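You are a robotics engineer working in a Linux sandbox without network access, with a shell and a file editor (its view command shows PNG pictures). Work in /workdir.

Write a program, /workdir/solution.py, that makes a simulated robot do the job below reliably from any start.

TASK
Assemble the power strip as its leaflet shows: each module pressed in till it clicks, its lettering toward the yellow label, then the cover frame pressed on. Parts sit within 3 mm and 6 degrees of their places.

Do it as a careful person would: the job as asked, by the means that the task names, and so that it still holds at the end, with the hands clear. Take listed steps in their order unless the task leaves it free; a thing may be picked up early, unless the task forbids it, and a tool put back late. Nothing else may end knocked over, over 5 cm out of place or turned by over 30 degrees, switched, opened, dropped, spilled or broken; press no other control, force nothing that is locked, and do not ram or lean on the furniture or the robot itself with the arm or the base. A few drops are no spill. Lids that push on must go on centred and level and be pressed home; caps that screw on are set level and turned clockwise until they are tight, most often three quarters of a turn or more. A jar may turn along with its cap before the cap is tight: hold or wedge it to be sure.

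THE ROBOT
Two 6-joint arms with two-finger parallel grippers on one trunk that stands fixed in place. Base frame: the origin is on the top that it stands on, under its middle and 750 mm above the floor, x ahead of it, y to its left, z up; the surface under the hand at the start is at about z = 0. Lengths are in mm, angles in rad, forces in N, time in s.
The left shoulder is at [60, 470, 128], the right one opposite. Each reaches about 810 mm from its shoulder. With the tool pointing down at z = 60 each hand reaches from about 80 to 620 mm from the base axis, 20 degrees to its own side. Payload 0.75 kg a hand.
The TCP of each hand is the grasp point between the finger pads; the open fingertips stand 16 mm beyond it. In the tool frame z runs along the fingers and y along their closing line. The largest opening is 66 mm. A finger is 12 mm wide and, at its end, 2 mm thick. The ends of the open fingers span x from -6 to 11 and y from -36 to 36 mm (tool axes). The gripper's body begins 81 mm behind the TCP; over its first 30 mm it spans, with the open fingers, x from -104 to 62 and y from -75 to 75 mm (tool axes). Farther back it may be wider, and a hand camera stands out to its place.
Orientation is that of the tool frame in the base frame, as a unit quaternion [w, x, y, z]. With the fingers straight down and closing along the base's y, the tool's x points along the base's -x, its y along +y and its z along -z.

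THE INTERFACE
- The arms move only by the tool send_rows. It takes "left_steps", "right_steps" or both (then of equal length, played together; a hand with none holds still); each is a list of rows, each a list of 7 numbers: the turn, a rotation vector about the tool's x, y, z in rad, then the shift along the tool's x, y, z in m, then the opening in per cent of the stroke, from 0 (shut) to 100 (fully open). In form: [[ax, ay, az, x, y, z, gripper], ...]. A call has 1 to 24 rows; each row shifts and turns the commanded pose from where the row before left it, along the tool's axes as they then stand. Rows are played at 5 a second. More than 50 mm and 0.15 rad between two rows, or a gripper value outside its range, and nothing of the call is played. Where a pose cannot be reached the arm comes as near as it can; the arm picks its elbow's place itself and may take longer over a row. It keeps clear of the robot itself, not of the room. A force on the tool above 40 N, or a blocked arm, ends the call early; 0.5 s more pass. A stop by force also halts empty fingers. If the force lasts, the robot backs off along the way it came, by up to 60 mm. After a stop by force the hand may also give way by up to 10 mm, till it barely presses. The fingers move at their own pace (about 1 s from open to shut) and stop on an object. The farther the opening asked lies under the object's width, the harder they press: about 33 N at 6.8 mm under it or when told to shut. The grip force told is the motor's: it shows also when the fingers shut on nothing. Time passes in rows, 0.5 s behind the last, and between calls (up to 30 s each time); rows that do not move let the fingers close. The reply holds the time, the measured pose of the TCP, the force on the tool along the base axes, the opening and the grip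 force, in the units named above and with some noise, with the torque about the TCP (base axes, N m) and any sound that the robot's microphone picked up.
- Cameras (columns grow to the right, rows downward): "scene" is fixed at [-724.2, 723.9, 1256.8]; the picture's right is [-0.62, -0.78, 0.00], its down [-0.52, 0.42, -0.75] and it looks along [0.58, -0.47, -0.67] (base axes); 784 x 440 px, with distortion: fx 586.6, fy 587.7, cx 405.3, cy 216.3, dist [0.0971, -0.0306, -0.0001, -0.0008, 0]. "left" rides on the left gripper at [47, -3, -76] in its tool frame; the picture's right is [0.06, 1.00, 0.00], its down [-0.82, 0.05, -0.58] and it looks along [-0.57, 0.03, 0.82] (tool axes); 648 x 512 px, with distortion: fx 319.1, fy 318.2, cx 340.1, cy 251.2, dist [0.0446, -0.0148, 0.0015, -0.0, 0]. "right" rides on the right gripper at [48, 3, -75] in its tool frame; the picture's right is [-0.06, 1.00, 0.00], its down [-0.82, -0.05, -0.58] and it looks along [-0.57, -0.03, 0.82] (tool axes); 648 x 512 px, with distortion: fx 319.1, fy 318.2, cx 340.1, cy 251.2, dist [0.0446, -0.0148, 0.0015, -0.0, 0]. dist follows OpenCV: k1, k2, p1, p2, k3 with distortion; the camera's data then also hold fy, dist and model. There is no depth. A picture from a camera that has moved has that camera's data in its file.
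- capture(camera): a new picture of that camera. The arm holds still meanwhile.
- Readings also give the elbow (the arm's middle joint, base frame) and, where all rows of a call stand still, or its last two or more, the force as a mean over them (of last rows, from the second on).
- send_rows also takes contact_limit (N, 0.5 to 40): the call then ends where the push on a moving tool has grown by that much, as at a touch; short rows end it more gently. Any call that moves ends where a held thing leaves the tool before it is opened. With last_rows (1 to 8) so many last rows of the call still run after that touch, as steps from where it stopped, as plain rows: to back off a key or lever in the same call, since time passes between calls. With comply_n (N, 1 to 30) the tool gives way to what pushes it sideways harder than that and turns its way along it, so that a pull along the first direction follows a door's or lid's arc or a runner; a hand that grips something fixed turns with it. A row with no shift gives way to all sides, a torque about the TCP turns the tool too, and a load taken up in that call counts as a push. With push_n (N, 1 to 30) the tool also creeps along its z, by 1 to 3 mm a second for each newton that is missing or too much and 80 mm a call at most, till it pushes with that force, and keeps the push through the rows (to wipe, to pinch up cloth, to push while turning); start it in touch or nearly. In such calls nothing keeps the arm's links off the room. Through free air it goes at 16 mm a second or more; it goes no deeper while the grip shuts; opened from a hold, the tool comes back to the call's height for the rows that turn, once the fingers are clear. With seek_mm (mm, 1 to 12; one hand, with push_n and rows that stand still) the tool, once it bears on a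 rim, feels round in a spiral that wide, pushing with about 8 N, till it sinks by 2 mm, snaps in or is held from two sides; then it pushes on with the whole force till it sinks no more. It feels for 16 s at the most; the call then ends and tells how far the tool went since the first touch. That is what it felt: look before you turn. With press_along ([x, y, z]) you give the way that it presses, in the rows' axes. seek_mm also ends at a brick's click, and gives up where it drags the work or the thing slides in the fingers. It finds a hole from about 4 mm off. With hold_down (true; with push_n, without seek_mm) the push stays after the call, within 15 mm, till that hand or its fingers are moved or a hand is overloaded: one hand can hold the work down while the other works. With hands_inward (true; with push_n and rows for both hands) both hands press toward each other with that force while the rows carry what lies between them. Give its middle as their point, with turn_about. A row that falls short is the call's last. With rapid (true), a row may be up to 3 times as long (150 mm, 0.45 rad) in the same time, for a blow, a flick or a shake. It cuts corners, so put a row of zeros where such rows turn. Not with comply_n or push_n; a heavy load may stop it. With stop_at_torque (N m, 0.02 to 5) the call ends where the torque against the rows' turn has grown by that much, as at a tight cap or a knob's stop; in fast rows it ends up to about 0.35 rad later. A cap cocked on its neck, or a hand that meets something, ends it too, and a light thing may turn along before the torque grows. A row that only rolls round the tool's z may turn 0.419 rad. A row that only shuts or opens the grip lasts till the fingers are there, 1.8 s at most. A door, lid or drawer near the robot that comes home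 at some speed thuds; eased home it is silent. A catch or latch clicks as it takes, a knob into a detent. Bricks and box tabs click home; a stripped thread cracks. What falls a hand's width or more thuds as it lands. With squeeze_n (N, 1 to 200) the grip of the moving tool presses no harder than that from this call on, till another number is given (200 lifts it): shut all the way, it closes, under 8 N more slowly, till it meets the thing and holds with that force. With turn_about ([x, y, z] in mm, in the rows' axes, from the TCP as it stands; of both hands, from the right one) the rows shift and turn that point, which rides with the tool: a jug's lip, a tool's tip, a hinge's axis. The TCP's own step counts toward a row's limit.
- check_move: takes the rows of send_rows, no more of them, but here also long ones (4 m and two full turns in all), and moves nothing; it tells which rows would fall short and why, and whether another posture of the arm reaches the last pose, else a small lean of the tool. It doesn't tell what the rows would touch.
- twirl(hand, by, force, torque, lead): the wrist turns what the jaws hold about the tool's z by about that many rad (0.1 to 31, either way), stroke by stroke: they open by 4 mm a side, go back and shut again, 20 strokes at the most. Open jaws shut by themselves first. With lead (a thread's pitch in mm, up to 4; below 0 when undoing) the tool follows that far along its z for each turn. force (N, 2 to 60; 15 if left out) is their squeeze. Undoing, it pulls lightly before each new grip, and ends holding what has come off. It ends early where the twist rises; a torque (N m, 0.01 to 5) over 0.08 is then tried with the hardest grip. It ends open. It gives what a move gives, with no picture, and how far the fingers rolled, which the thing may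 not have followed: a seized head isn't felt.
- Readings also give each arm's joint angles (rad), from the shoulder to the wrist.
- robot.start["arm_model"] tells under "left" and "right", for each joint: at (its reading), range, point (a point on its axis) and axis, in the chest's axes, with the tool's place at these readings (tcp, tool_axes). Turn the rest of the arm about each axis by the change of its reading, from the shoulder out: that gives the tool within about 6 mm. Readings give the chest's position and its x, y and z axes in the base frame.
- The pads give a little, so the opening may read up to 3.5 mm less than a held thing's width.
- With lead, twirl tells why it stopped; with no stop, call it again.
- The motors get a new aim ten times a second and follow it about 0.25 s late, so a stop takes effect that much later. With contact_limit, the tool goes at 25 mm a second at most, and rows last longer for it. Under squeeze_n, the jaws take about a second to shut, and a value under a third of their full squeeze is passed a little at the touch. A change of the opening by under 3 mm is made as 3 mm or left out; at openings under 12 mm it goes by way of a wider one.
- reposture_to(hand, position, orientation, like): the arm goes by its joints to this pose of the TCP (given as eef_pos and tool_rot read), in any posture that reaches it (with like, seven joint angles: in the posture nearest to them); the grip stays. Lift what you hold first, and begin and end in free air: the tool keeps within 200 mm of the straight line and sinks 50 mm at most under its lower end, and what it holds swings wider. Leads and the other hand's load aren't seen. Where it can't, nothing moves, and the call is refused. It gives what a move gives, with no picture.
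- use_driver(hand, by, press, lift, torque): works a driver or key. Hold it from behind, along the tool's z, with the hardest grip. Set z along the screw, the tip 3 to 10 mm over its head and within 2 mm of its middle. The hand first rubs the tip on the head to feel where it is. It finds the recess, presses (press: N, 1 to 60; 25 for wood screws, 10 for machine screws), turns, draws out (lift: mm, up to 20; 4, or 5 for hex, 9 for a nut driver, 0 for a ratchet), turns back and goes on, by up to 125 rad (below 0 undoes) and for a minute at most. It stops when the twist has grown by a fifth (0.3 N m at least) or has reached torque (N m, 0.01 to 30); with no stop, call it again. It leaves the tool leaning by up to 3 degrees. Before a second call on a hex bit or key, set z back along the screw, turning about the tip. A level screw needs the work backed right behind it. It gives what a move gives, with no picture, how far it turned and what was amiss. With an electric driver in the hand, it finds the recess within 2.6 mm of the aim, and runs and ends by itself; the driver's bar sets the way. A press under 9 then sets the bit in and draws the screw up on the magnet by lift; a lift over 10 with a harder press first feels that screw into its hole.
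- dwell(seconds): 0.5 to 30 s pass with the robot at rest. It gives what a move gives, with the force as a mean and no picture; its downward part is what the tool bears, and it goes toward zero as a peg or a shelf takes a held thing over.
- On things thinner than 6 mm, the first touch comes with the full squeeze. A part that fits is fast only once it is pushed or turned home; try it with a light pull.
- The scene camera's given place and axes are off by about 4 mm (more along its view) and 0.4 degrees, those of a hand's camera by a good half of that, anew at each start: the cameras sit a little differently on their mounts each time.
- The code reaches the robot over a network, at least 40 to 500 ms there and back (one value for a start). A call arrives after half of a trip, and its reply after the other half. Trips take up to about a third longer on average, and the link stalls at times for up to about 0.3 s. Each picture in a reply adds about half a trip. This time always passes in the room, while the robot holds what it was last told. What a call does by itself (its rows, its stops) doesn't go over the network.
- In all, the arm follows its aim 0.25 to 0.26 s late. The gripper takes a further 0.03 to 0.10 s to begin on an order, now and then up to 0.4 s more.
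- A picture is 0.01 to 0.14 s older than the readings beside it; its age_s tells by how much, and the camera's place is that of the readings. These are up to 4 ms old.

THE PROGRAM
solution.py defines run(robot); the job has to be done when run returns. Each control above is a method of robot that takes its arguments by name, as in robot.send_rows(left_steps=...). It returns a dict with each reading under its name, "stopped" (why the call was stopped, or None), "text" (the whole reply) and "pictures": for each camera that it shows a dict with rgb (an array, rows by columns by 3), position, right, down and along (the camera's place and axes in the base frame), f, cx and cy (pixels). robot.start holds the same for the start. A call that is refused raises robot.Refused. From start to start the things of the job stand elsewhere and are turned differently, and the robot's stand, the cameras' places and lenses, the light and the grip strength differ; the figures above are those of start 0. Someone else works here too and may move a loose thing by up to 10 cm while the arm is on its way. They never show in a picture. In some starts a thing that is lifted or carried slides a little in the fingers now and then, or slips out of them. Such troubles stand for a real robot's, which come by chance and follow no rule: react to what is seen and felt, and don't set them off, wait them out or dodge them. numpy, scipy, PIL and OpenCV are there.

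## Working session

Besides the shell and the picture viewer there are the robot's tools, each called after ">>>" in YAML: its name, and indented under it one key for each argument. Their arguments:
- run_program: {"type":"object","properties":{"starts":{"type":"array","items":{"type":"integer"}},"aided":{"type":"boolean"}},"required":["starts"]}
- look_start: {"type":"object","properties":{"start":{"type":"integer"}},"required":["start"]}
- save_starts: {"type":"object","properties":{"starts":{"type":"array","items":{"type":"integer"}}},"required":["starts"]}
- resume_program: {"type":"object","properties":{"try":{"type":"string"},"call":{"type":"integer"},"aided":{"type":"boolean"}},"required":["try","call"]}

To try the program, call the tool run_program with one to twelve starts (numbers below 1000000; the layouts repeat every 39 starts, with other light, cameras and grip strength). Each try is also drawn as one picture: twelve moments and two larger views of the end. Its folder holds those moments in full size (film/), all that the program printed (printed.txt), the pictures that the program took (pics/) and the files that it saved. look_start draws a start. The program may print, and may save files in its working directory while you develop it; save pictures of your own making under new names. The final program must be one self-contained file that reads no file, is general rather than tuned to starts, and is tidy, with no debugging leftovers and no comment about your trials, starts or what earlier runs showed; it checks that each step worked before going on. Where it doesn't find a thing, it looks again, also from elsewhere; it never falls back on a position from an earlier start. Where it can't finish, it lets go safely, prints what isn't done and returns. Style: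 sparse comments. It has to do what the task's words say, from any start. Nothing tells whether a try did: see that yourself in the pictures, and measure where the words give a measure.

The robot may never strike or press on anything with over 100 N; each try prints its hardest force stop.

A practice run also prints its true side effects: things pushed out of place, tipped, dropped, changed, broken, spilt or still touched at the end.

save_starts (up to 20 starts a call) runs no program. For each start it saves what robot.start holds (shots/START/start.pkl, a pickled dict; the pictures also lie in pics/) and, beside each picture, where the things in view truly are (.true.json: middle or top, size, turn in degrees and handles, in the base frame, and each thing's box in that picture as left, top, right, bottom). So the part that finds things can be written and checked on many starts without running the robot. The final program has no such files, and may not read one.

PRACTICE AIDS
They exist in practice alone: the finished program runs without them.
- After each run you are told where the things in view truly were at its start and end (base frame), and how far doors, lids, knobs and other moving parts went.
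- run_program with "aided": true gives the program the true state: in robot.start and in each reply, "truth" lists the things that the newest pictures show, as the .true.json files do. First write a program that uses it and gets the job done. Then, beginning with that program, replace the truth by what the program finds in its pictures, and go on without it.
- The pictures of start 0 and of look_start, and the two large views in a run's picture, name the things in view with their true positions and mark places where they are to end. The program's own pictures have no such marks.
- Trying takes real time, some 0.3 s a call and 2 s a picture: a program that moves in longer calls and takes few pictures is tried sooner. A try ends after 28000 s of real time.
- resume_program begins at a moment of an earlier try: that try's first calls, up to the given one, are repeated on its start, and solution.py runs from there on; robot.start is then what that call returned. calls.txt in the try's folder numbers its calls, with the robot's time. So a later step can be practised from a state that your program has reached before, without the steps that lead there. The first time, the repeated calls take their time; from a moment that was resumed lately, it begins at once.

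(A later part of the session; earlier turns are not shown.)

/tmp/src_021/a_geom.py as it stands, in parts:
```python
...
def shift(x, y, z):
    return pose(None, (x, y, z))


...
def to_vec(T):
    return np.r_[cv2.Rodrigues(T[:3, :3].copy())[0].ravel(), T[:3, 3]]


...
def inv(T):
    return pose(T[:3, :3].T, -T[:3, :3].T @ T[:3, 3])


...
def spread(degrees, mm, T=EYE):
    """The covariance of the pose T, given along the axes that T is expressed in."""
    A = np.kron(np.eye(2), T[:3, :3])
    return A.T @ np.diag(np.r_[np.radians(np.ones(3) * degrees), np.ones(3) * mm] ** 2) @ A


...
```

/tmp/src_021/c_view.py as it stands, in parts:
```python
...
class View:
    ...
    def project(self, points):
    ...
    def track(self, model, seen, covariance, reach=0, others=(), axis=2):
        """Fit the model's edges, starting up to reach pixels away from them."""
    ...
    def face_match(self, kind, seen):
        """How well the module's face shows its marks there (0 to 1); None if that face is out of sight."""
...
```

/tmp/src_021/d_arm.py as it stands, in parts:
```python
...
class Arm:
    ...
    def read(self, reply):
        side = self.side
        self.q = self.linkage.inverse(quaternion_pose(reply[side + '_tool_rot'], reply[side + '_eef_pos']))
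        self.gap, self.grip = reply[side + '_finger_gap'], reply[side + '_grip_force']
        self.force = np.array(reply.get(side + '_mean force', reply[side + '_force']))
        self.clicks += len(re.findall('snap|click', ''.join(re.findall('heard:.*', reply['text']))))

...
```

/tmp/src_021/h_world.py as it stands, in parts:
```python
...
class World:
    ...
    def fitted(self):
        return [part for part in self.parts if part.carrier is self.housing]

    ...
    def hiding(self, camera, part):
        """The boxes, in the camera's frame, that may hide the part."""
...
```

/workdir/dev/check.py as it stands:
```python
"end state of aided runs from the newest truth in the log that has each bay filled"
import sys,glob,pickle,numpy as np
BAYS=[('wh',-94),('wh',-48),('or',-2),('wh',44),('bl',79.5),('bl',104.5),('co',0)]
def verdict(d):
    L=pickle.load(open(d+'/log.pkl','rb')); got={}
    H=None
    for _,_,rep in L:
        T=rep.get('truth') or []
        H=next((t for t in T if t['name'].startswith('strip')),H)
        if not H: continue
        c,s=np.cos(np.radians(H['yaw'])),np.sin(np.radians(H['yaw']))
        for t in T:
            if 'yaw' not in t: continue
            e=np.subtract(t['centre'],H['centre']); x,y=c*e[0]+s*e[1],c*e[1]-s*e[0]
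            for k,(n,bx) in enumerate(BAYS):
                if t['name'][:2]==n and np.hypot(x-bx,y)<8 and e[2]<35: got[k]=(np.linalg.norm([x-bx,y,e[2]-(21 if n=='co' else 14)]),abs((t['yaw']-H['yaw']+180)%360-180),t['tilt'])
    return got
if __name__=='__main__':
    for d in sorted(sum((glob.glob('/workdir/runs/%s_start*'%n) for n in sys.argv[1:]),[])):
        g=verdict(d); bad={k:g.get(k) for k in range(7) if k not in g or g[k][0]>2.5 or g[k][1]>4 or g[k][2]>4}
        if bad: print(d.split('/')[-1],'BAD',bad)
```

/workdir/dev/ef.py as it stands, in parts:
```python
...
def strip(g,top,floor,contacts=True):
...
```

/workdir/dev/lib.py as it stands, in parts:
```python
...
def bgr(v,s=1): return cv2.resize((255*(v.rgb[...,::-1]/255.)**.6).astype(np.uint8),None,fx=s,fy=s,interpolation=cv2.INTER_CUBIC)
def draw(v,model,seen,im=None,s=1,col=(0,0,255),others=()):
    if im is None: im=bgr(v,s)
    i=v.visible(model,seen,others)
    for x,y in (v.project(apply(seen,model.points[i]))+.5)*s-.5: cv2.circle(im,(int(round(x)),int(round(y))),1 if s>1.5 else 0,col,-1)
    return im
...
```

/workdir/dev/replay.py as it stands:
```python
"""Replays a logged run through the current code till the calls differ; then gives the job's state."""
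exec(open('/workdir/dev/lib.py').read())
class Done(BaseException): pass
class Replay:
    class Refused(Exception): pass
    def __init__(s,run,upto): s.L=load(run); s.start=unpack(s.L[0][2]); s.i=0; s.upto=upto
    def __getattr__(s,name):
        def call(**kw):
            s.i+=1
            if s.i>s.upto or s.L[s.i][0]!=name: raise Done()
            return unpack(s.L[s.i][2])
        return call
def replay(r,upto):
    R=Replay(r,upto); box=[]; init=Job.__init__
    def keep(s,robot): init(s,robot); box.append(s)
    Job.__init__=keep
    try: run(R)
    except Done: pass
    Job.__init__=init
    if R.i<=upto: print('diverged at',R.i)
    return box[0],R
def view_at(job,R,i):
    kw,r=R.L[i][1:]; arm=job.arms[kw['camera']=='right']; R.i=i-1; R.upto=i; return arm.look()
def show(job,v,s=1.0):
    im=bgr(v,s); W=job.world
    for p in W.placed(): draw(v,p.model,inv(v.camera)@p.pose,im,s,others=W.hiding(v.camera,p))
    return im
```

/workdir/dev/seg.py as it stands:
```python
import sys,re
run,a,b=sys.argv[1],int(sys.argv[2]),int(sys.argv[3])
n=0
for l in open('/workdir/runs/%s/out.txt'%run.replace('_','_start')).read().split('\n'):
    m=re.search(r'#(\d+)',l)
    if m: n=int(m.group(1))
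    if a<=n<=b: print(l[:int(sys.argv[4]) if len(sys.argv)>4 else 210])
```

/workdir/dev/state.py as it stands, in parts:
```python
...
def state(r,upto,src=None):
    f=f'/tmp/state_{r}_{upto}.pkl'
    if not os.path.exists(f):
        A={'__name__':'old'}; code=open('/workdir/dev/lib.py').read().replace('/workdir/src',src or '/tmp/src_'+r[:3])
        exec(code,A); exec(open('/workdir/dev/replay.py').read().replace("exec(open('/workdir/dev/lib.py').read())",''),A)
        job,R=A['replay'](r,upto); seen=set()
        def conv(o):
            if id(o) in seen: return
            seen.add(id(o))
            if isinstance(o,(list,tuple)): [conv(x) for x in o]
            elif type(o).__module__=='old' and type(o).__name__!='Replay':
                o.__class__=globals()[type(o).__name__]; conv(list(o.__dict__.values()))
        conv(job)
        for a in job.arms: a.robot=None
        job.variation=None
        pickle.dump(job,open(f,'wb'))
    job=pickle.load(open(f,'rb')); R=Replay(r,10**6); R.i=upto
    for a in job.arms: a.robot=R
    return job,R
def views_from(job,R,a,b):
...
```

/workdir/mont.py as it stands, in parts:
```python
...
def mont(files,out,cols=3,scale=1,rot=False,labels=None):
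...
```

>>> run_program:
  starts: [36,37,38,0,5,6,7,24,32,27]
  aided: true

```text
start 36: the program ran to its end; ended at 572 s after 331 calls; force stops 0; side effects: none; picture: runs/021_start36/film.png
truly, at the start (base frame, mm): strip housing middle [203.0, -104.0, 15.0], turned 117.0 degrees; white socket module middle [72.0, 150.0, 13.0], turned 175.0 degrees; white socket module middle [139.0, 68.0, 13.0], turned -89.0 degrees; orange charger module middle [260.0, -332.0, 13.0], turned -145.0 degrees; white socket module middle [248.0, 103.0, 13.0], turned 57.0 degrees; blue data module middle [358.0, -256.0, 11.0], turned -68.0 degrees; blue data module middle [246.0, 202.0, 11.0], turned -132.0 degrees; cover frame middle [370.0, -5.0, 6.0], turned -88.0 degrees; power strip leaflet middle [529.0, 57.0, 133.0], turned -87.0 degrees; tea towel middle [446.0, 465.0, 3.0], its own corners [[319.0, 565.0, 1.0], [319.0, 559.0, 3.0], [327.0, 560.0, 4.0], [330.0, 563.0, 7.0]], 26% lying open
truly, at the end (base frame, mm): strip housing middle [203.0, -104.0, 15.0], turned 117.0 degrees; white socket module middle [183.0, -65.0, 29.0], turned 117.0 degrees; white socket module middle [246.0, -188.0, 29.0], turned 117.0 degrees; orange charger module middle [204.0, -106.0, 29.0], turned 117.0 degrees; white socket module middle [225.0, -147.0, 29.0], turned 117.0 degrees; blue data module middle [156.0, -11.0, 29.0], turned 117.0 degrees; blue data module middle [167.0, -33.0, 30.0], turned 117.0 degrees; cover frame middle [203.0, -104.0, 36.0], turned 117.0 degrees; tea towel middle [446.0, 465.0, 3.0], its own corners [[319.0, 565.0, 1.0], [319.0, 559.0, 3.0], [327.0, 560.0, 4.0], [330.0, 563.0, 7.0]], 26% lying open
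The power strip is assembled.

start 37: the program ran to its end; ended at 685 s after 366 calls; force stops 0; side effects: none; picture: runs/021_start37/film.png
truly, at the start (base frame, mm): strip housing middle [226.0, -41.0, 15.0], turned -85.0 degrees; white socket module middle [139.0, -173.0, 13.0], turned -109.0 degrees; white socket module middle [140.0, -261.0, 13.0], turned 15.0 degrees; orange charger module middle [313.0, -227.0, 13.0], turned -40.0 degrees; white socket module middle [153.0, 143.0, 13.0], turned -8.0 degrees; blue data module middle [486.0, -232.0, 11.0], turned 112.0 degrees; blue data module middle [138.0, -56.0, 11.0], turned -112.0 degrees; cover frame middle [354.0, 65.0, 6.0], turned -78.0 degrees; power strip leaflet middle [533.0, 89.0, 133.0], turned -89.0 degrees
truly, at the end (base frame, mm): strip housing middle [226.0, -41.0, 15.0], turned -85.0 degrees; white socket module middle [230.0, -85.0, 29.0], turned -85.0 degrees; white socket module middle [223.0, 7.0, 29.0], turned -85.0 degrees; orange charger module middle [226.0, -39.0, 29.0], turned -85.0 degrees; white socket module middle [219.0, 53.0, 29.0], turned -85.0 degrees; blue data module middle [232.0, -120.0, 29.0], turned -85.0 degrees; blue data module middle [235.0, -145.0, 29.0], turned -85.0 degrees; cover frame middle [226.0, -41.0, 36.0], turned -86.0 degrees; tea towel middle [446.0, 465.0, 3.0], its own corners [[320.0, 565.0, 1.0], [319.0, 559.0, 3.0], [327.0, 560.0, 4.0], [330.0, 563.0, 7.0]], 26% lying open
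The power strip is assembled.

start 38: the program ran to its end; ended at 649 s after 421 calls; force stops 0; side effects: none; picture: runs/021_start38/film.png
truly, at the start (base frame, mm): strip housing middle [170.0, -22.0, 15.0], turned -127.0 degrees; white socket module middle [194.0, 282.0, 13.0], turned -57.0 degrees; white socket module middle [170.0, -321.0, 13.0], turned -7.0 degrees; orange charger module middle [207.0, -241.0, 13.0], turned -140.0 degrees; white socket module middle [118.0, 243.0, 13.0], turned -105.0 degrees; blue data module middle [310.0, -200.0, 11.0], turned -130.0 degrees; blue data module middle [275.0, 325.0, 11.0], turned 161.0 degrees; cover frame middle [320.0, 20.0, 6.0], turned -90.0 degrees; power strip leaflet middle [466.0, 139.0, 133.0], turned -91.0 degrees; used paper cup middle [716.0, -76.0, 46.0], turned -111.0 degrees; used paper cup middle [719.0, -186.0, 46.0], turned -90.0 degrees; tea towel middle [396.0, 515.0, 3.0], its own corners [[270.0, 615.0, 1.0], [269.0, 609.0, 3.0], [277.0, 610.0, 4.0], [280.0, 613.0, 7.0]], 26% lying open
truly, at the end (base frame, mm): strip housing middle [170.0, -22.0, 15.0], turned -127.0 degrees; white socket module middle [226.0, 53.0, 29.0], turned -127.0 degrees; white socket module middle [143.0, -58.0, 29.0], turned -127.0 degrees; orange charger module middle [171.0, -21.0, 29.0], turned -127.0 degrees; white socket module middle [199.0, 16.0, 29.0], turned -127.0 degrees; blue data module middle [107.0, -106.0, 29.0], turned -127.0 degrees; blue data module middle [122.0, -86.0, 29.0], turned -127.0 degrees; cover frame middle [170.0, -22.0, 36.0], turned -127.0 degrees; tea towel middle [396.0, 515.0, 3.0], its own corners [[270.0, 615.0, 1.0], [269.0,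 609.0, 3.0], [277.0, 610.0, 4.0], [280.0, 613.0, 7.0]], 26% lying open; power strip leaflet middle [466.0, 139.0, 133.0], turned -91.0 degrees
The power strip is assembled.

start 0: the program ran to its end; ended at 696 s after 352 calls; force stops 0; side effects: none; picture: runs/021_start0/film.png
truly, at the start (base frame, mm): strip housing middle [139.0, -113.0, 15.0], turned -5.0 degrees; white socket module middle [237.0, 94.0, 13.0], turned 100.0 degrees; white socket module middle [245.0, -213.0, 13.0], turned -148.0 degrees; orange charger module middle [358.0, -285.0, 13.0], turned -88.0 degrees; white socket module middle [146.0, 132.0, 13.0], turned -102.0 degrees; blue data module middle [432.0, -206.0, 11.0], turned 90.0 degrees; blue data module middle [149.0, -3.0, 11.0], turned 10.0 degrees; cover frame middle [346.0, -51.0, 6.0], turned -99.0 degrees; power strip leaflet middle [529.0, 83.0, 133.0], turned -86.0 degrees
truly, at the end (base frame, mm): strip housing middle [139.0, -113.0, 15.0], turned -5.0 degrees; white socket module middle [91.0, -109.0, 29.0], turned -5.0 degrees; white socket module middle [45.0, -106.0, 29.0], turned -5.0 degrees; orange charger module middle [137.0, -113.0, 29.0], turned -5.0 degrees; white socket module middle [183.0, -116.0, 29.0], turned -5.0 degrees; blue data module middle [218.0, -119.0, 29.0], turned -5.0 degrees; blue data module middle [243.0, -121.0, 29.0], turned -5.0 degrees; cover frame middle [139.0, -113.0, 36.0], turned -5.0 degrees; tea towel middle [446.0, 465.0, 3.0], its own corners [[320.0, 565.0, 1.0], [319.0, 559.0, 3.0], [327.0, 560.0, 4.0], [330.0, 563.0, 7.0]], 26% lying open
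The power strip is assembled.

start 5: the program ran to its end; ended at 727 s after 374 calls; force stops 1, the hardest at 40 N; side effects: none; picture: runs/021_start5/film.png
truly, at the start (base frame, mm): strip housing middle [202.0, 23.0, 15.0], turned 69.0 degrees; white socket module middle [300.0, 366.0, 13.0], turned 0.0 degrees; white socket module middle [142.0, -256.0, 13.0], turned -78.0 degrees; orange charger module middle [-26.0, -175.0, 13.0], turned -172.0 degrees; white socket module middle [141.0, 254.0, 13.0], turned 39.0 degrees; blue data module middle [232.0, -161.0, 11.0], turned 140.0 degrees; blue data module middle [249.0, 237.0, 11.0], turned 39.0 degrees; cover frame middle [322.0, 2.0, 6.0], turned -90.0 degrees; tea towel middle [396.0, 515.0, 3.0], its own corners [[270.0, 615.0, 1.0], [269.0, 609.0, 3.0], [277.0, 610.0, 4.0], [280.0, 613.0, 7.0]], 26% lying open; power strip leaflet middle [479.0, 122.0, 133.0], turned -86.0 degrees; used paper cup middle [716.0, -76.0, 46.0], turned -111.0 degrees; used paper cup middle [719.0, -186.0, 46.0], turned -90.0 degrees
truly, at the end (base frame, mm): strip housing middle [202.0, 23.0, 15.0], turned 69.0 degrees; white socket module middle [168.0, -65.0, 29.0], turned 69.0 degrees; white socket module middle [217.0, 64.0, 29.0], turned 69.0 degrees; orange charger module middle [201.0, 21.0, 29.0], turned 69.0 degrees; white socket module middle [184.0, -22.0, 29.0], turned 69.0 degrees; blue data module middle [239.0, 120.0, 29.0], turned 69.0 degrees; blue data module middle [230.0, 97.0, 29.0], turned 69.0 degrees; cover frame middle [202.0, 23.0, 36.0], turned 69.0 degrees; tea towel middle [396.0, 515.0, 3.0], its own corners [[270.0, 615.0, 1.0], [269.0, 609.0, 3.0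], [277.0, 610.0, 4.0], [280.0, 613.0, 7.0]], 26% lying open; power strip leaflet middle [479.0, 122.0, 133.0], turned -86.0 degrees
The power strip is assembled.

start 6: the program ran to its end; ended at 657 s after 346 calls; force stops 1, the hardest at 40 N; side effects: none; picture: runs/021_start6/film.png
truly, at the start (base frame, mm): strip housing middle [200.0, 53.0, 15.0], turned 118.0 degrees; white socket module middle [58.0, 177.0, 13.0], turned 118.0 degrees; white socket module middle [244.0, -217.0, 13.0], turned 116.0 degrees; orange charger module middle [128.0, -117.0, 13.0], turned 164.0 degrees; white socket module middle [235.0, 223.0, 13.0], turned -77.0 degrees; blue data module middle [410.0, -255.0, 11.0], turned -168.0 degrees; blue data module middle [305.0, 260.0, 11.0], turned -130.0 degrees; cover frame middle [364.0, 49.0, 6.0], turned 90.0 degrees; power strip leaflet middle [529.0, 200.0, 133.0], turned -90.0 degrees; tea towel middle [446.0, 565.0, 3.0], its own corners [[320.0, 665.0, 1.0], [319.0, 659.0, 3.0], [327.0, 660.0, 4.0], [330.0, 663.0, 7.0]], 26% lying open
truly, at the end (base frame, mm): strip housing middle [200.0, 53.0, 15.0], turned 118.0 degrees; white socket module middle [223.0, 10.0, 29.0], turned 118.0 degrees; white socket module middle [245.0, -30.0, 29.0], turned 118.0 degrees; orange charger module middle [201.0, 51.0, 29.0], turned 118.0 degrees; white socket module middle [179.0, 91.0, 29.0], turned 118.0 degrees; blue data module middle [151.0, 145.0, 29.0], turned 118.0 degrees; blue data module middle [163.0, 123.0, 29.0], turned 118.0 degrees; cover frame middle [200.0, 53.0, 36.0], turned 118.0 degrees; power strip leaflet middle [529.0, 200.0, 133.0], turned -90.0 degrees; tea towel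 middle [446.0, 565.0, 3.0], its own corners [[320.0, 665.0, 1.0], [319.0, 659.0, 3.0], [327.0, 660.0, 4.0], [330.0, 663.0, 7.0]], 26% lying open
The power strip is assembled.

start 7: the program ran to its end; ended at 622 s after 373 calls; force stops 0; side effects: none; picture: runs/021_start7/film.png
truly, at the start (base frame, mm): strip housing middle [113.0, 175.0, 15.0], turned -100.0 degrees; white socket module middle [214.0, 262.0, 13.0], turned 1.0 degrees; white socket module middle [214.0, 55.0, 13.0], turned 24.0 degrees; orange charger module middle [303.0, -175.0, 13.0], turned -23.0 degrees; white socket module middle [219.0, 175.0, 13.0], turned 104.0 degrees; blue data module middle [298.0, -260.0, 11.0], turned 152.0 degrees; blue data module middle [196.0, -63.0, 11.0], turned 108.0 degrees; cover frame middle [320.0, 20.0, 6.0], turned -90.0 degrees; power strip leaflet middle [466.0, 151.0, 133.0], turned -90.0 degrees; tea towel middle [396.0, 515.0, 3.0], its own corners [[270.0, 615.0, 1.0], [269.0, 609.0, 3.0], [277.0, 610.0, 4.0], [280.0, 613.0, 7.0]], 26% lying open
truly, at the end (base frame, mm): strip housing middle [113.0, 175.0, 15.0], turned -100.0 degrees; white socket module middle [129.0, 267.0, 30.0], turned -100.0 degrees; white socket module middle [122.0, 222.0, 29.0], turned -100.0 degrees; orange charger module middle [114.0, 177.0, 29.0], turned -100.0 degrees; white socket module middle [106.0, 131.0, 29.0], turned -100.0 degrees; blue data module middle [95.0, 72.0, 29.0], turned -100.0 degrees; blue data module middle [99.0, 96.0, 29.0], turned -100.0 degrees; cover frame middle [113.0, 175.0, 36.0], turned -100.0 degrees; tea towel middle [396.0, 515.0, 3.0], its own corners [[270.0, 615.0, 1.0], [269.0,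 609.0, 3.0], [277.0, 610.0, 4.0], [280.0, 613.0, 7.0]], 26% lying open; power strip leaflet middle [466.0, 151.0, 133.0], turned -90.0 degrees
The power strip is assembled.

start 24: the program ran to its end; ended at 597 s after 373 calls; force stops 0; side effects: none; picture: runs/021_start24/film.png
truly, at the start (base frame, mm): strip housing middle [273.0, 2.0, 15.0], turned 97.0 degrees; white socket module middle [273.0, -179.0, 13.0], turned -135.0 degrees; white socket module middle [286.0, -253.0, 13.0], turned 116.0 degrees; orange charger module middle [184.0, -361.0, 13.0], turned -122.0 degrees; white socket module middle [259.0, 362.0, 13.0], turned 111.0 degrees; blue data module middle [134.0, 38.0, 11.0], turned 43.0 degrees; blue data module middle [344.0, 171.0, 11.0], turned 29.0 degrees; cover frame middle [370.0, -30.0, 6.0], turned -90.0 degrees; power strip leaflet middle [515.0, 105.0, 133.0], turned -90.0 degrees; tea towel middle [446.0, 465.0, 3.0], its own corners [[320.0, 565.0, 1.0], [319.0, 559.0, 3.0], [327.0, 560.0, 4.0], [330.0, 563.0, 7.0]], 26% lying open
truly, at the end (base frame, mm): strip housing middle [273.0, 2.0, 15.0], turned 97.0 degrees; white socket module middle [279.0, -46.0, 29.0], turned 98.0 degrees; white socket module middle [285.0, -91.0, 29.0], turned 98.0 degrees; orange charger module middle [273.0, 0.0, 29.0], turned 98.0 degrees; white socket module middle [267.0, 46.0, 29.0], turned 97.0 degrees; blue data module middle [260.0, 106.0, 29.0], turned 97.0 degrees; blue data module middle [263.0, 81.0, 29.0], turned 97.0 degrees; cover frame middle [273.0, 2.0, 36.0], turned 97.0 degrees; tea towel middle [446.0, 465.0, 3.0], its own corners [[320.0, 565.0, 1.0], [319.0, 559.0, 3.0], [327.0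, 560.0, 4.0], [330.0, 563.0, 7.0]], 26% lying open
The power strip is assembled.

start 32: the program ran to its end; ended at 659 s after 370 calls; force stops 0; side effects: none; picture: runs/021_start32/film.png
truly, at the start (base frame, mm): strip housing middle [260.0, 7.0, 15.0], turned -88.0 degrees; white socket module middle [188.0, 268.0, 13.0], turned 6.0 degrees; white socket module middle [114.0, -172.0, 13.0], turned -156.0 degrees; orange charger module middle [450.0, -189.0, 13.0], turned 11.0 degrees; white socket module middle [122.0, 89.0, 13.0], turned 44.0 degrees; blue data module middle [247.0, -195.0, 11.0], turned -139.0 degrees; blue data module middle [253.0, 317.0, 11.0], turned 115.0 degrees; cover frame middle [369.0, -24.0, 6.0], turned -91.0 degrees; power strip leaflet middle [530.0, 84.0, 133.0], turned -86.0 degrees; tea towel middle [446.0, 465.0, 3.0], its own corners [[320.0, 565.0, 1.0], [319.0, 559.0, 3.0], [327.0, 560.0, 4.0], [330.0, 563.0, 7.0]], 26% lying open
truly, at the end (base frame, mm): strip housing middle [260.0, 7.0, 15.0], turned -88.0 degrees; white socket module middle [258.0, 101.0, 29.0], turned -89.0 degrees; white socket module middle [259.0, 55.0, 29.0], turned -88.0 degrees; orange charger module middle [260.0, 9.0, 29.0], turned -88.0 degrees; white socket module middle [262.0, -37.0, 29.0], turned -88.0 degrees; blue data module middle [263.0, -97.0, 29.0], turned -88.0 degrees; blue data module middle [263.0, -72.0, 29.0], turned -88.0 degrees; cover frame middle [260.0, 7.0, 36.0], turned -88.0 degrees; tea towel middle [446.0, 465.0, 3.0], its own corners [[320.0, 565.0, 1.0], [319.0, 559.0, 3.0], [327.0, 560.0, 4.0], [330.0, 563.0, 7.0]], 26% lying open
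The power strip is assembled.

start 27: the program ran to its end; ended at 647 s after 419 calls; force stops 0; side effects: none; picture: runs/021_start27/film.png
truly, at the start (base frame, mm): strip housing middle [44.0, 209.0, 15.0], turned -66.0 degrees; white socket module middle [202.0, 22.0, 13.0], turned 77.0 degrees; white socket module middle [82.0, -87.0, 13.0], turned -42.0 degrees; orange charger module middle [190.0, -88.0, 13.0], turned 149.0 degrees; white socket module middle [197.0, 397.0, 13.0], turned -14.0 degrees; blue data module middle [95.0, -15.0, 11.0], turned -139.0 degrees; blue data module middle [164.0, 105.0, 11.0], turned -132.0 degrees; cover frame middle [282.0, 55.0, 6.0], turned -94.0 degrees; power strip leaflet middle [462.0, 231.0, 133.0], turned -90.0 degrees; tea towel middle [396.0, 615.0, 3.0], its own corners [[269.0, 715.0, 1.0], [269.0, 709.0, 3.0], [277.0, 710.0, 4.0], [280.0, 713.0, 7.0]], 26% lying open; pinched used paper cup middle [729.0, -207.0, 46.0], turned -90.0 degrees
truly, at the end (base frame, mm): strip housing middle [44.0, 209.0, 15.0], turned -66.0 degrees; white socket module middle [25.0, 253.0, 30.0], turned -66.0 degrees; white socket module middle [61.0, 168.0, 29.0], turned -66.0 degrees; orange charger module middle [43.0, 211.0, 29.0], turned -66.0 degrees; white socket module middle [6.0, 295.0, 29.0], turned -66.0 degrees; blue data module middle [86.0, 113.0, 29.0], turned -66.0 degrees; blue data module middle [76.0, 136.0, 29.0], turned -66.0 degrees; cover frame middle [44.0, 209.0, 36.0], turned -66.0 degrees; power strip leaflet middle [462.0, 231.0, 133.0], turned -90.0 degrees; tea towel middle [396.0, 615.0, 3.0], its own corners [[269.0, 715.0, 1.0], [269.0, 709.0, 3.0],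 [277.0, 710.0, 4.0], [280.0, 713.0, 7.0]], 26% lying open
The power strip is assembled.
```

```bash
cd /workdir; python dev/check.py 021; python dev/brief.py 021 | cut -c1-260; cat dev/brief.py
```

```text
0: wR ok wR ok wR ok oR ok i bR put bR ok bL put bR ok cR ok real 602 cpu 106
24: wR ok wR ok wL ok oR ok i bL put bL ok bR put bL put bL ok cR ok real 562 cpu 103
27: wL ok wL ok wL ok oL ok bL put {#191 left arm fell short} put bL {#231 blue module does not sit in its place} bL {#256 blue module does not sit in its place} bL {#281 blue module does not sit in its place} bL {#306 blue module does not sit in its place} bL
32: wL ok wL {#69 white module is not where it was} <white [40. 92. 13.] lean 0 up 2> wR ok wL put wR ok oR ok bL put bR ok bR put bR ok cR ok real 613 cpu 113
36: wR ok wR ok wL {#108 white module is not where it was} <white [145. 173. 13.] lean 0 up 2> wL ok oR ok i bL ok bR put bL ok cR ok real 538 cpu 91
37: wL ok wR ok wR ok oR ok i bR put bR ok bR put bR put bR ok cL ok real 589 cpu 103
38: wL ok wL ok wR {#110 white module is not where it was} <white [ 111. -316. 13.] lean 0 up 2> wR put wR ok oR ok i i bL put bR put bR {#286 blue module does not sit in its place} bR ok bR put bR ok cL ok real 595 cpu 105
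5: wR {#31 white module is not where it was} wL ok wL ok wR put wL ok oR ok i bL put bL ok bR put bL ok cR ok real 581 cpu 94
6: wR ok wL ok wL ok oR ok i i bL put bL ok bR put bL ok cL ok real 571 cpu 95
7: wL ok wL ok wL ok oR ok i bR put bL ok bR put bR ok cL ok real 581 cpu 104
import sys,glob,re
for d in sorted(glob.glob('/workdir/runs/%s_start*'%sys.argv[1])):
    try: L=open(d+'/out.txt').read().split('\n')
    except Exception: print(d,'no trace'); continue
    o=[]
    for l in L:
        w=l.split()
        if len(w)<2: continue
        if w[1]=='PICK': o.append(w[2][0]+w[3][0].upper())
        elif w[1]=='PUT': o.append('put')
        elif w[1]=='PRESSED': o.append('ok' if w[2]=='True' else '{NOCLICK %s}'%w[0])
        elif w[1]=='INSPECTED': o.append('i' if w[3]=='True' else 'i?')
        elif w[1]=='TROUBLE': o.append('{%s %s}'%(w[0],re.sub(r'stopped in row.*?: |; the comm.*|the ','',' '.join(w[3:]))[:60]))
        elif w[1]=='INJECT': o.append('INJ')
        elif w[1]=='ADOPT' : o.append('<%s>'%' '.join(w[2:]).split(' faced')[0])
        elif w[0] in('real','Traceback'): o.append(l)
    print(d.split('_start')[1]+':',' '.join(o))
```

```bash
cd /workdir; python dev/seg.py 021_27 205 335 190; python dev/seg.py 021_38 268 312 190; cat dev/t30.py
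```

```text
   #208 see b0.85
   #210 see b0.83
   #216 hold True [-0.   0.   0.2 -0.5 -0.1 -1.3] gap 40.8 rel [   0.6    0.2 -113.8   -7.5  256.5   47.9] ('bl', 276, 318, 64, 180, 0)
#216 INSERT blue 4 tilt 0.0
   #219 hold True [-0.2 -0.1 -0.   0.2 -0.1  0.4] gap 40.8 rel [ 0.6  0.2 -0.  79.4  3.4 59.4] ('bl', 78, 137, 74, -66, 1)
   #219 see h0.76
   #222 hold True [ 0.2  0.1 -0.   0.  -0.  -0.1] gap 40.8 rel [ 0.6  0.4 -0.1 79.3  0.9 39.8] ('bl', 76, 136, 55, -66, 1)
   #222 see h0.74
   #226 hold True [ 0.   0.2 -0.1  0.3  0.   0.4] gap 40.8 rel [-0.1  0.4 -0.1 79.4  0.3 24.1] ('bl', 76, 136, 38, -66, 0)
   #226 see h0.70
   #228 lodged True [0.  0.  0.  0.  0.  8.5]
   #231 see h0.72 b0.64
   #231 lodged False [ 0.4  2.2  0.1  1.2  0.7 15.5]
#231 TROUBLE Failed the blue module does not sit in its place
   #231 lodged False [ 0.4  2.2  0.1  1.2  0.7 15.5]
#231 PICK blue left [ 74. 135.  45.] tilt 2.0 faced True
   #234 see h0.77 b0.68
   #236 see h0.73 b0.79
   #242 hold True [-0.3  0.2 -0.3 -1.2 -0.4 -3.1] gap 40.8 rel [ 0.3 -2.1 -0.3 79.7  1.  72.5] ('bl', 76, 135, 88, -66, 0)
#242 INSERT blue 4 tilt 0.0
   #244 hold True [ 0.   0.1 -0.1  0.   0.   0. ] gap 40.8 rel [-0.   0.2 -0.  78.8 -0.6 60.9] ('bl', 75, 135, 77, -66, 2)
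   #244 see h0.76
   #247 hold True [ 0.1 -0.   0.1  0.  -0.1  0. ] gap 40.8 rel [ 0.1  0.6  0.1 78.3  0.  38.4] ('bl', 75, 136, 55, -66, 2)
   #247 see h0.74
   #251 hold True [-0.2 -0.  -0.2  0.9 -0.2  1.4] gap 40.8 rel [ 0.  -0.  -0.3 80.1  0.7 24.4] ('bl', 76, 135, 39, -66, 2)
   #251 see h0.70
   #253 lodged True [0.  0.  0.  0.  0.  8.5]
   #256 see h0.74 b0.66
   #256 lodged False [ 0.4  0.1 -0.   1.8  0.5 16.1]
#256 TROUBLE Failed the blue module does not sit in its place
   #256 lodged False [ 0.4  0.1 -0.   1.8  0.5 16.1]
#256 PICK blue left [ 74. 134.  45.] tilt 0.0 faced True
   #259 see h0.76 b0.76
   #261 see h0.76 b0.81
   #267 hold True [-0.1  0.2 -0.3 -0.1 -0.2 -1.2] gap 40.8 rel [-0.4  2.3  0.2 79.8 -0.  74.2] ('bl', 76, 135, 89, -66, 2)
#267 INSERT blue 4 tilt 0.0
   #269 hold True [-0.  0.  0. -0. -0.  0.] gap 40.8 rel [ 0.1  0.2 -0.1 79.  -0.5 62.4] ('bl', 75, 136, 77, -66, 0)
   #269 see h0.76
   #272 hold True [ 0.1  0.1  0.1 -0.   0.1 -0.1] gap 40.8 rel [ 0.1  0.6  0.1 78.7 -0.  39.5] ('bl', 75, 136, 54, -66, 1)
   #272 see h0.74
   #276 hold True [-0.2  0.2 -0.1  0.3 -0.1  0.5] gap 40.8 rel [-0.3  0.5 -0.3 79.5  0.2 24.2] ('bl', 76, 136, 38, -67, 0)
   #276 see h0.69
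   #278 lodged True [0.  0.  0.  0.  0.  8.5]
   #281 see h0.73 b0.71
   #281 lodged False [ 0.8  2.2  0.   1.   0.4 15.2]
#281 TROUBLE Failed the blue module does not sit in its place
   #281 lodged False [ 0.8  2.2  0.   1.   0.4 15.2]
#281 PICK blue left [ 73. 135.  44.] tilt 2.0 faced True
   #284 see h0.77 b0.64
   #286 see h0.75 b0.74
   #292 hold True [-0.1  0.6 -0.1 -0.9  0.  -0.8] gap 40.8 rel [-0.5 -0.7 -0.  79.4  0.6 74.9] ('bl', 76, 136, 90, -66, 0)
#292 INSERT blue 4 tilt 1.0
   #294 hold True [-0.   0.3  0.   0.   0.   0.1] gap 40.8 rel [ 0.3  0.3  0.3 78.5  0.8 61.6] ('bl', 76, 137, 76, -66, 1)
   #294 see h0.76
   #297 hold True [0.1 0.1 0.  0.1 0.  0.1] gap 40.8 rel [-0.   0.   0.1 79.3 -0.5 40.2] ('bl', 75, 135, 55, -66, 0)
   #297 see h0.73
   #301 hold True [ 0.1  0.1 -0.1  0.2 -0.   0.4] gap 40.8 rel [-0.1  0.2  0.  79.4  0.2 23.4] ('bl', 76, 136, 38, -66, 0)
   #301 see h0.68
   #303 lodged True [0.  0.  0.  0.  0.  8.5]
   #306 see h0.73 b0.69
   #306 lodged False [ 1.4  2.4 -0.4  1.3  0.7 15.8]
#306 TROUBLE Failed the blue module does not sit in its place
   #306 lodged False [ 1.4  2.4 -0.4  1.3  0.7 15.8]
#306 PICK blue left [ 74. 135.  45.] tilt 3.0 faced True
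   #309 see h0.77 b0.68
   #311 see h0.75 b0.84
   #317 hold True [-0.1  0.7 -0.  -0.8  0.1 -1.8] gap 40.8 rel [-0.1 -1.   0.3 79.   1.7 72.3] ('bl', 77, 136, 88, -66, 0)
#317 INSERT blue 4 tilt 1.0
   #319 hold True [ 0.1  0.3  0.   0.1 -0.   0.2] gap 40.8 rel [-0.   0.4  0.1 78.8  0.6 61.3] ('bl', 76, 136, 76, -66, 1)
   #319 see h0.76
   #322 hold True [ 0.   0.2 -0.1  0.   0.   0. ] gap 40.8 rel [ 0.1  0.1 -0.  80.5  0.6 40.8] ('bl', 77, 135, 56, -66, 1)
   #322 see h0.74
   #326 hold True [ 0.1  0.1 -0.1  0.3 -0.   0.4] gap 40.8 rel [ 0.1  0.2 -0.  79.4 -0.2 23.7] ('bl', 76, 136, 38, -66, 1)
   #326 see h0.68
   #328 lodged True [0.  0.  0.  0.  0.  8.5]
   #331 see h0.73 b0.64
   #331 lodged True [-0.9  0.7  0.5  0.4 -0.5 13.4]
   bear 14 F [-1.  1. 13.] z 64.7
   bear 18 F [-0. -0. 13.] z 63.2
   bear 22 F [ 0. -2. 12.] z 59.9
   #272 hold True [-0.2  0.5 -0.   0.   0.8 -0.2] gap 40.8 rel [ -0.2   0.5  38.3 127.1 127.7  47.4] ('bl', 195, -201, 62, -89, 0)
#272 INSERT blue 4 tilt 1.0
   #274 hold True [ 0.1 -0.   0.1  0.1  0.1  0. ] gap 40.8 rel [ 0.7 -0.3  0.2 81.4 -0.1 60.5] ('bl', 121, -88, 75, -127, 1)
   #274 see h0.77 c0.71
   #277 hold True [-0.   0.1 -0.   0.   0.  -0. ] gap 40.8 rel [ 0.   0.1  0.  79.2  0.5 40.3] ('bl', 123, -87, 55, -127, 0)
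   #277 see h0.77 c0.72
   #281 hold True [-0.1 -0.3  0.1  0.6 -0.1  0.7] gap 40.8 rel [-0.2 -0.3  0.2 79.4 -0.8 24.8] ('bl', 122, -86, 39, -127, 0)
   #281 see h0.75
   #283 lodged True [0.  0.  0.  0.  0.  8.5]
   #286 see h0.77 c0.76 b0.71
   #286 lodged False [-0.2  0.3 -0.   1.6 -0.  16.1]
#286 TROUBLE Failed the blue module does not sit in its place
   #286 lodged False [-0.2  0.3 -0.   1.6 -0.  16.1]
#286 PICK blue right [118. -86.  45.] tilt 0.0 faced True
   #289 see h0.79 c0.76 b0.73
   #291 see h0.79 c0.73 b0.76
   #297 hold True [ 0.2  0.5  0.3 -0.9  0.2 -1.5] gap 40.8 rel [-0.7 -0.9  0.8 79.4 -0.6 73.3] ('bl', 121, -86, 88, -127, 1)
#297 INSERT blue 4 tilt 1.0
   #299 hold True [ 0.2  0.2 -0.1 -0.   0.   0. ] gap 40.8 rel [ 0.2  0.4 -0.  80.6  0.7 61.8] ('bl', 122, -88, 77, -127, 1)
   #299 see h0.78 c0.74
   #302 hold True [ 0.1  0.2 -0.1  0.   0.  -0. ] gap 40.8 rel [-0.   0.  -0.2 79.2  0.2 40.1] ('bl', 122, -86, 55, -127, 0)
   #302 see h0.77 c0.70
   #306 hold True [-0.1  0.1  0.   0.2 -0.   0.3] gap 40.8 rel [-0.5  0.2  0.2 79.4 -0.4 23.3] ('bl', 122, -86, 38, -127, 0)
   #306 see h0.74
   #308 lodged True [0.  0.  0.  0.  0.  8.5]
   #311 see h0.77 c0.76 b0.69
   #311 lodged True [-0.5 -0.7  0.1 -0.1 -0.   9.6]
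   bear 14 F [ 1.  2. 12.] z 65.9
   bear 18 F [ 0. -3. 12.] z 63.7
   bear 22 F [ 1.  3. 16.] z 60.5
exec(open('/workdir/dev/replay.py').read())
r=sys.argv[1]; ims=[]; want=list(map(int,sys.argv[2:]))
_see=World.see
def see(w,v,wanted=None):
    i=v.arm.robot.i; on=i in want and getattr(v,'shown',0)==0
    if on:
        v.shown=1; im=bgr(v)
        for p in w.placed(): draw(v,p.model,inv(v.camera)@p.pose,im,1,(0,0,255),w.hiding(v.camera,p))
        if wanted: print(i,'in view',w.in_view(v,wanted,wanted.pose),wanted.pose[:3,3])
    f=_see(w,v,wanted)
    if on:
        for p,x in f.items(): draw(v,p.model,x.seen,im,1,(0,255,0),w.hiding(v.camera,p))
        ims.append((i,im)); print(i,[(p.kind,round(float(x.quality),2),x.count) for p,x in f.items()],np.degrees([a.offsets for a in w.arms]).round(1).tolist())
    return f
World.see=see
job,R=replay(r,max(want))
mont([m for _,m in ims],'/workdir/v/a.png',min(len(ims),3),1,labels=[i for i,_ in ims])
```

```bash
cd /workdir; cat > dev/t48.py <<'E'
exec(open('/workdir/dev/state.py').read())
ims=[]
for r,a,b in (('021_start27',228,231),('021_start38',283,286)):
    job,R=state(r,a); W=job.world
    v=views_from(job,R,a+1,b)[-1]
    p=[p for p in W.fitted() if p not in W.seated][0]
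    print([ (t['centre'],t['tilt']) for t in v.truth if t['name'].startswith('blue')])
    e=inv(v.camera)@p.pose; o=W.hiding(v.camera,p); F=[]
    for z in (0,-4,4):
        for reach in (0,6,20):
            f=v.track(p.model,e@shift(0,0,z),spread(4,4),reach,o,2); F.append(f); print(z,reach,round(f.quality,2),f.count,round(f.merit,2),(to_vec(inv(e)@f.seen)*[57,57,57,1,1,1]).round(1),'face %.2f'%v.face_match('blue',f.seen))
    c=(v.project(e[:3,3])*4).astype(int); crop=lambda im:im[max(c[1]-230,0):c[1]+230,c[0]-240:c[0]+240]
    ims+=[crop(bgr(v,4)),crop(draw(v,p.model,F[0].seen,None,4,(0,0,255),o)),crop(draw(v,p.model,max(F,key=lambda f:f.merit).seen,None,4,(0,255,0),o))]
mont(ims,'/workdir/v/a.png',3,1)
E
time OMP_NUM_THREADS=1 python dev/t48.py
```

```text
Traceback (most recent call last):
  File "/workdir/dev/t48.py", line 4, in <module>
    job,R=state(r,a); W=job.world
          ~~~~~^^^^^
  File "<string>", line 19, in state
_pickle.PicklingError: Can't pickle <class 'old.Landmark'>: import of module 'old' failed

real	1m20.715s
user	1m20.386s
sys	0m0.313s
```

```bash
cd /workdir; sed -i 's/seen=set()/seen={}/; s/seen.add(id(o))/seen[id(o)]=o/' dev/state.py; rm -f /tmp/state_021*; time OMP_NUM_THREADS=1 python dev/t48.py
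```

```text
[([95.0, -15.0, 11.0], 90), ([76.0, 136.0, 38.0], 0)]
0 0 0.51 126 1.05 [ 1.  -1.8  0.4  0.   0.6  0.7] face 0.80
0 6 0.59 154 1.27 [0.1 0.3 0.2 1.8 0.9 7.8] face 0.76
0 20 0.64 154 1.36 [0.1 2.1 0.2 1.3 0.8 7.4] face 0.76
-4 0 0.57 116 1.16 [ 1.3 -3.   1.7  0.4  0.5  0.2] face 0.80
-4 6 0.57 154 1.21 [-0.6  0.3  0.5  0.2 -0.2  4.5] face 0.71
-4 20 0.56 154 1.19 [-0.6  0.3  0.5  0.2 -0.2  4.5] face 0.71
4 0 0.57 154 1.22 [ 0.3  0.4  0.1  0.4 -0.   4.8] face 0.71
4 6 0.6 154 1.27 [ 1.1  0.2 -0.3  1.7  0.9  7.5] face 0.74
4 20 0.6 154 1.28 [ 0.8  0.2 -0.2  1.7  0.9  7.6] face 0.75
[([310.0, -200.0, 11.0], 90), ([122.0, -86.0, 39.0], 0)]
0 0 0.65 154 1.39 [ 0.2 -1.2  0.1  0.3 -0.7  2.6] face 0.91
0 6 0.66 154 1.4 [ 0.1 -1.3  0.1  0.2 -0.7  2.7] face 0.91
0 20 0.71 154 1.51 [-0.1  0.2 -0.   1.5 -0.   7.4] face 0.82
-4 0 0.68 127 1.4 [-0.2  0.1  0.1  0.2 -0.7  2.5] face 0.91
-4 6 0.66 154 1.4 [ 0.1 -1.3  0.1  0.2 -0.7  2.5] face 0.91
-4 20 0.71 154 1.5 [-0.3 -2.8 -0.   0.  -0.7  2.7] face 0.89
4 0 0.67 154 1.42 [-0.3 -2.1 -0.1  0.1 -0.7  2.8] face 0.91
4 6 0.65 154 1.39 [ 0.1 -1.3  0.1  0.3 -0.7  2.7] face 0.91
4 20 0.66 154 1.4 [ 0.3 -1.3  0.1  0.3 -0.6  2.7] face 0.91
real	2m21.211s
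user	2m20.579s
sys	0m0.744s
```

View /workdir/v/a.png

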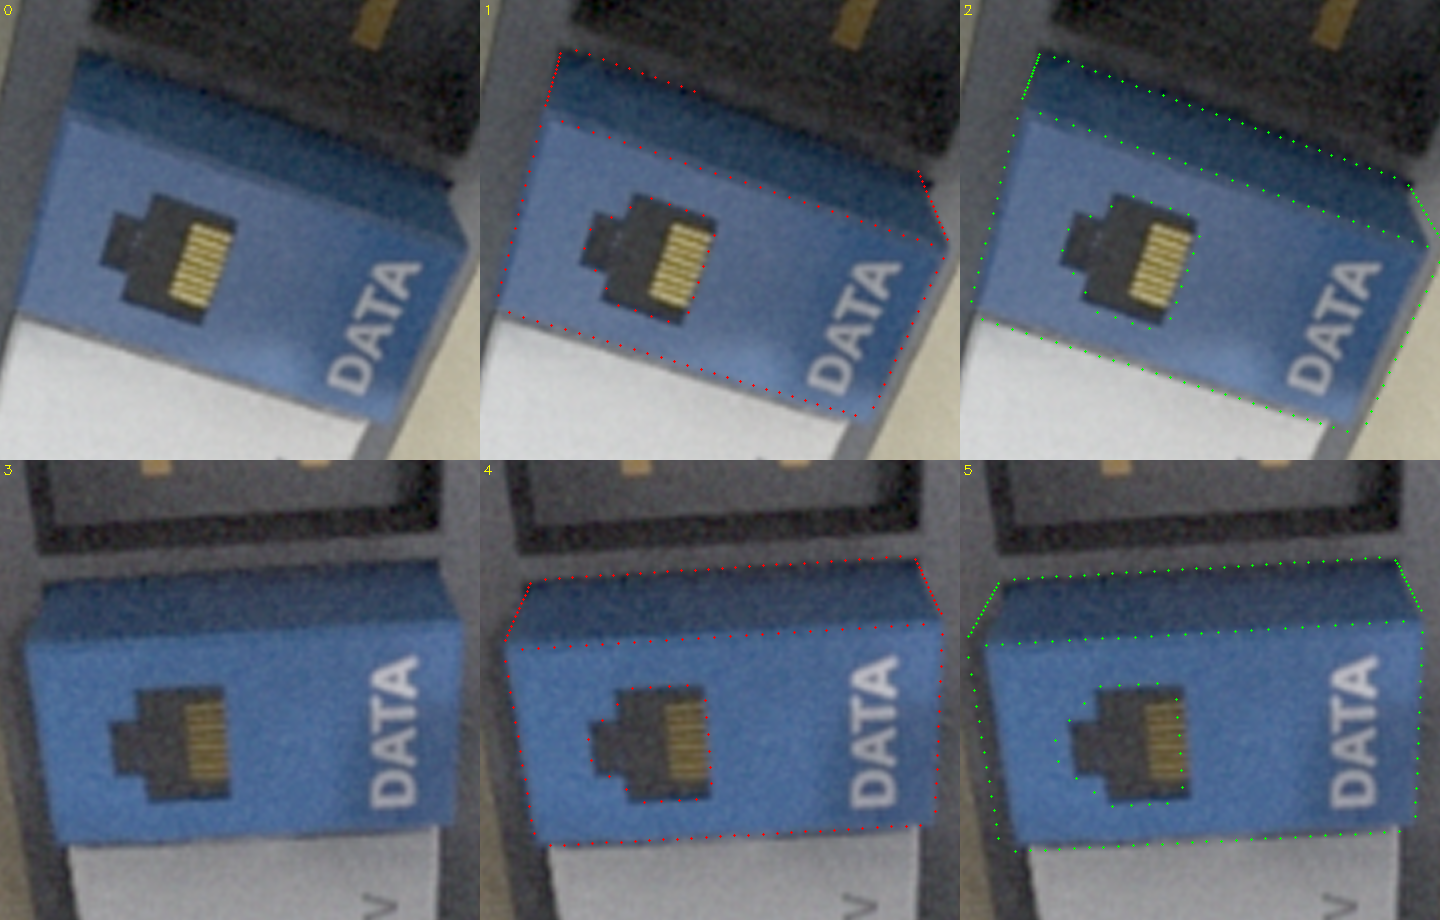

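```bash
cd /workdir; for n in 018 019 020 021; do echo $n; grep -h "does not sit" runs/${n}_start*/out.txt | wc -l; done; python - <<'E'
import glob,re,numpy as np
for n in ('019','020','021'):
    Z={}
    for f in glob.glob(f'/workdir/runs/{n}_start*/out.txt'):
        L=open(f).read().split('\n'); k=None
        for i,l in enumerate(L):
            if ' INSERT ' in l: k=l.split()[2]
            if 'lodged' in l and ' see ' in L[i-1]:
                Z.setdefault(k,[]).append(float(l.split()[-1].strip(']')) if not l.strip().endswith(' ]') else float(l.split()[-2]))
    for k,z in Z.items(): print(n,k,np.sort(z))
E
cat dev/t42.py
```

```text
018
0
019
0
020
1
021
5
019 white [ 8.3  8.5  8.5  8.5  8.5  8.5  8.5  8.5  8.5  8.5  8.5  8.5  8.5  8.5
  8.5  8.5  8.5  8.5  8.5  8.5  8.5  8.5  8.5  8.5  8.5  8.5  8.5  8.5
  8.5  8.5  8.5  8.5  8.5  8.5  8.5  8.5  8.5  9.1  9.7  9.8  9.8 10.
 10.  10.  10.  10.  10.1 10.1 10.1 10.1 10.1 10.2 10.2 10.3 10.3 10.4
 10.4 10.4 10.4 10.4 10.5 10.5 10.6 10.6 10.7 10.7 10.7 10.8 10.9 11.
 11.1 12.1]
019 orange [ 8.1  8.5  8.5  8.5  8.5  8.5  8.5  8.5  8.5  8.5  8.5  8.5  8.5  9.4
  9.5  9.8 10.2 10.3 10.5 10.6 10.8 10.8 10.8 11.5]
019 blue [ 0.9  1.8  2.5  4.2  5.2  6.7  7.7  7.8  7.9  8.   8.5  8.5  8.5  8.5
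  8.5  8.5  8.5  8.5  8.5  8.5  8.5  8.5  8.5  8.5  8.5  8.5  8.5  8.5
  8.5  8.5  8.5  8.5  8.5  8.5  8.5  8.5  8.8  8.9  9.   9.1  9.2  9.5
  9.7  9.7  9.7  9.8  9.8  9.9  9.9 10.3 10.4 10.4 10.6 10.6]
019 cover [0.1 0.1 0.1 0.2 0.3 0.4 0.5 0.6 0.7 0.8 0.9 0.9 3.  3.  3.  3.  3.  3.
 3.  3.  3.  3.  3.  3. ]
020 white [ 8.5  8.5  8.5  8.5  8.5  8.5  8.5  8.5  8.5  8.5  8.5  8.5  8.5  8.5
  8.5  8.5  8.5  8.5  8.5  8.5  8.5  8.5  8.5  8.5  8.5  8.5  8.5  8.5
  8.5  8.5  8.5  8.5  8.5  8.5  8.5  8.5  9.   9.4  9.6  9.7  9.8  9.9
 10.  10.2 10.3 10.3 10.4 10.4 10.4 10.5 10.6 10.6 10.6 10.6 10.7 10.7
 10.8 10.8 10.8 10.8 10.8 10.8 10.9 11.  11.1 11.1 11.1 11.2 11.2 11.3
 11.4 11.7]
020 orange [ 7.9  8.5  8.5  8.5  8.5  8.5  8.5  8.5  8.5  8.5  8.5  8.5  8.5 10.
 10.3 10.4 10.5 10.6 10.6 10.7 10.9 11.  11.4 11.9]
020 blue [ 7.2  7.5  7.8  7.8  8.   8.4  8.4  8.5  8.5  8.5  8.5  8.5  8.5  8.5
  8.5  8.5  8.5  8.5  8.5  8.5  8.5  8.5  8.5  8.5  8.5  8.5  8.5  8.5
  8.5  8.5  8.5  8.9  9.2  9.4  9.5  9.5  9.7  9.7  9.9  9.9 10.  10.2
 10.2 10.5 10.5 10.5 10.6 10.8 17.3]
020 cover [-0.1  0.3  0.3  0.4  0.5  0.6  0.7  0.8  0.8  1.1  1.1  1.4  3.   3.
  3.   3.   3.   3.   3.   3.   3.   3.   3.   3. ]
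021 white [ 8.5  8.5  8.5  8.5  8.5  8.5  8.5  8.5  8.5  8.5  8.5  8.5  8.5  8.5
  8.5  8.5  8.5  8.5  8.5  8.5  8.5  8.5  8.5  8.5  8.5  8.5  8.5  8.5
  8.5  8.5  8.6  9.   9.4  9.4  9.4  9.7  9.9  9.9  9.9 10.  10.  10.
 10.  10.  10.2 10.2 10.2 10.3 10.4 10.5 10.6 10.7 10.7 10.8 10.8 11.
 11.  11.1 11.4 11.7]
021 orange [ 8.5  8.5  8.5  8.5  8.5  8.5  8.5  8.5  8.5  8.5  9.1  9.8 10.  10.
 10.  10.6 10.8 11.  11.2 11.3]
021 blue [ 6.9  7.3  7.7  7.7  8.5  8.5  8.5  8.5  8.5  8.5  8.5  8.5  8.5  8.5
  8.5  8.5  8.5  8.5  8.5  8.5  8.5  8.5  8.5  8.5  8.5  8.5  8.5  8.5
  8.5  8.5  9.2  9.3  9.3  9.4  9.6  9.6  9.6  9.6  9.8  9.8  9.9  9.9
 10.1 10.7 13.4 15.2 15.5 15.8 16.1 16.1]
021 cover [0.2 0.2 0.3 0.4 0.5 0.6 0.6 0.6 0.7 1.1 3.  3.  3.  3.  3.  3.  3.  3.
 3.  3. ]
"dump every find_face and wanted confirm of a run, for offline tuning"
exec(open('/workdir/dev/replay.py').read())
F=[];C=[]
def ff(view,kind,seen,others=()):
    trials=[]
    for way in symmetries(kind):
        if view.face_match(kind,seen@way) is not None:
            fit=view.track(MODELS[kind],seen@way,spread(1.5,4),0,others); trials.append((view.face_match(kind,fit.seen) or 0,fit))
    trials.sort(key=lambda t:-t[0])
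    if trials:
        s=trials[0][1].seen; c=apply(s,(0,0,13)); slant=-c@s[:3,2]/np.linalg.norm(c)
        F.append(dict(call=view.arm.robot.i,kind=kind,scores=[t[0] for t in trials],res=c[2]/320/slant,slant=slant,seen=s,q=trials[0][1].quality,mount=view.arm.mount,gap=view.gap))
    if len(trials) > 1 and trials[0][0] > 0.35 and trials[0][0] > trials[1][0] + 0.12: return trials[0][1]
find_face=ff
_c=World.confirm
def conf(w,view,part,where,reach=6):
    f=_c(w,view,part,where,reach)
    if reach>6: C.append(dict(call=view.arm.robot.i,kind=part.kind,faced=part.faced,filled=part.filled,where=where,camera=view.camera,others=w.hiding(view.camera,part),mount=view.arm.mount,gap=view.gap,fit=f and (f.seen,f.quality,f.count),housing=w.housing.pose,riding=part.carrier is w.housing))
    return f
World.confirm=conf
for r in sys.argv[1:]:
    F.clear(); C.clear(); replay(r,len(load(r))-1); pickle.dump((F,C),open(f'/workdir/runs/{r}/faces.pkl','wb'))
```

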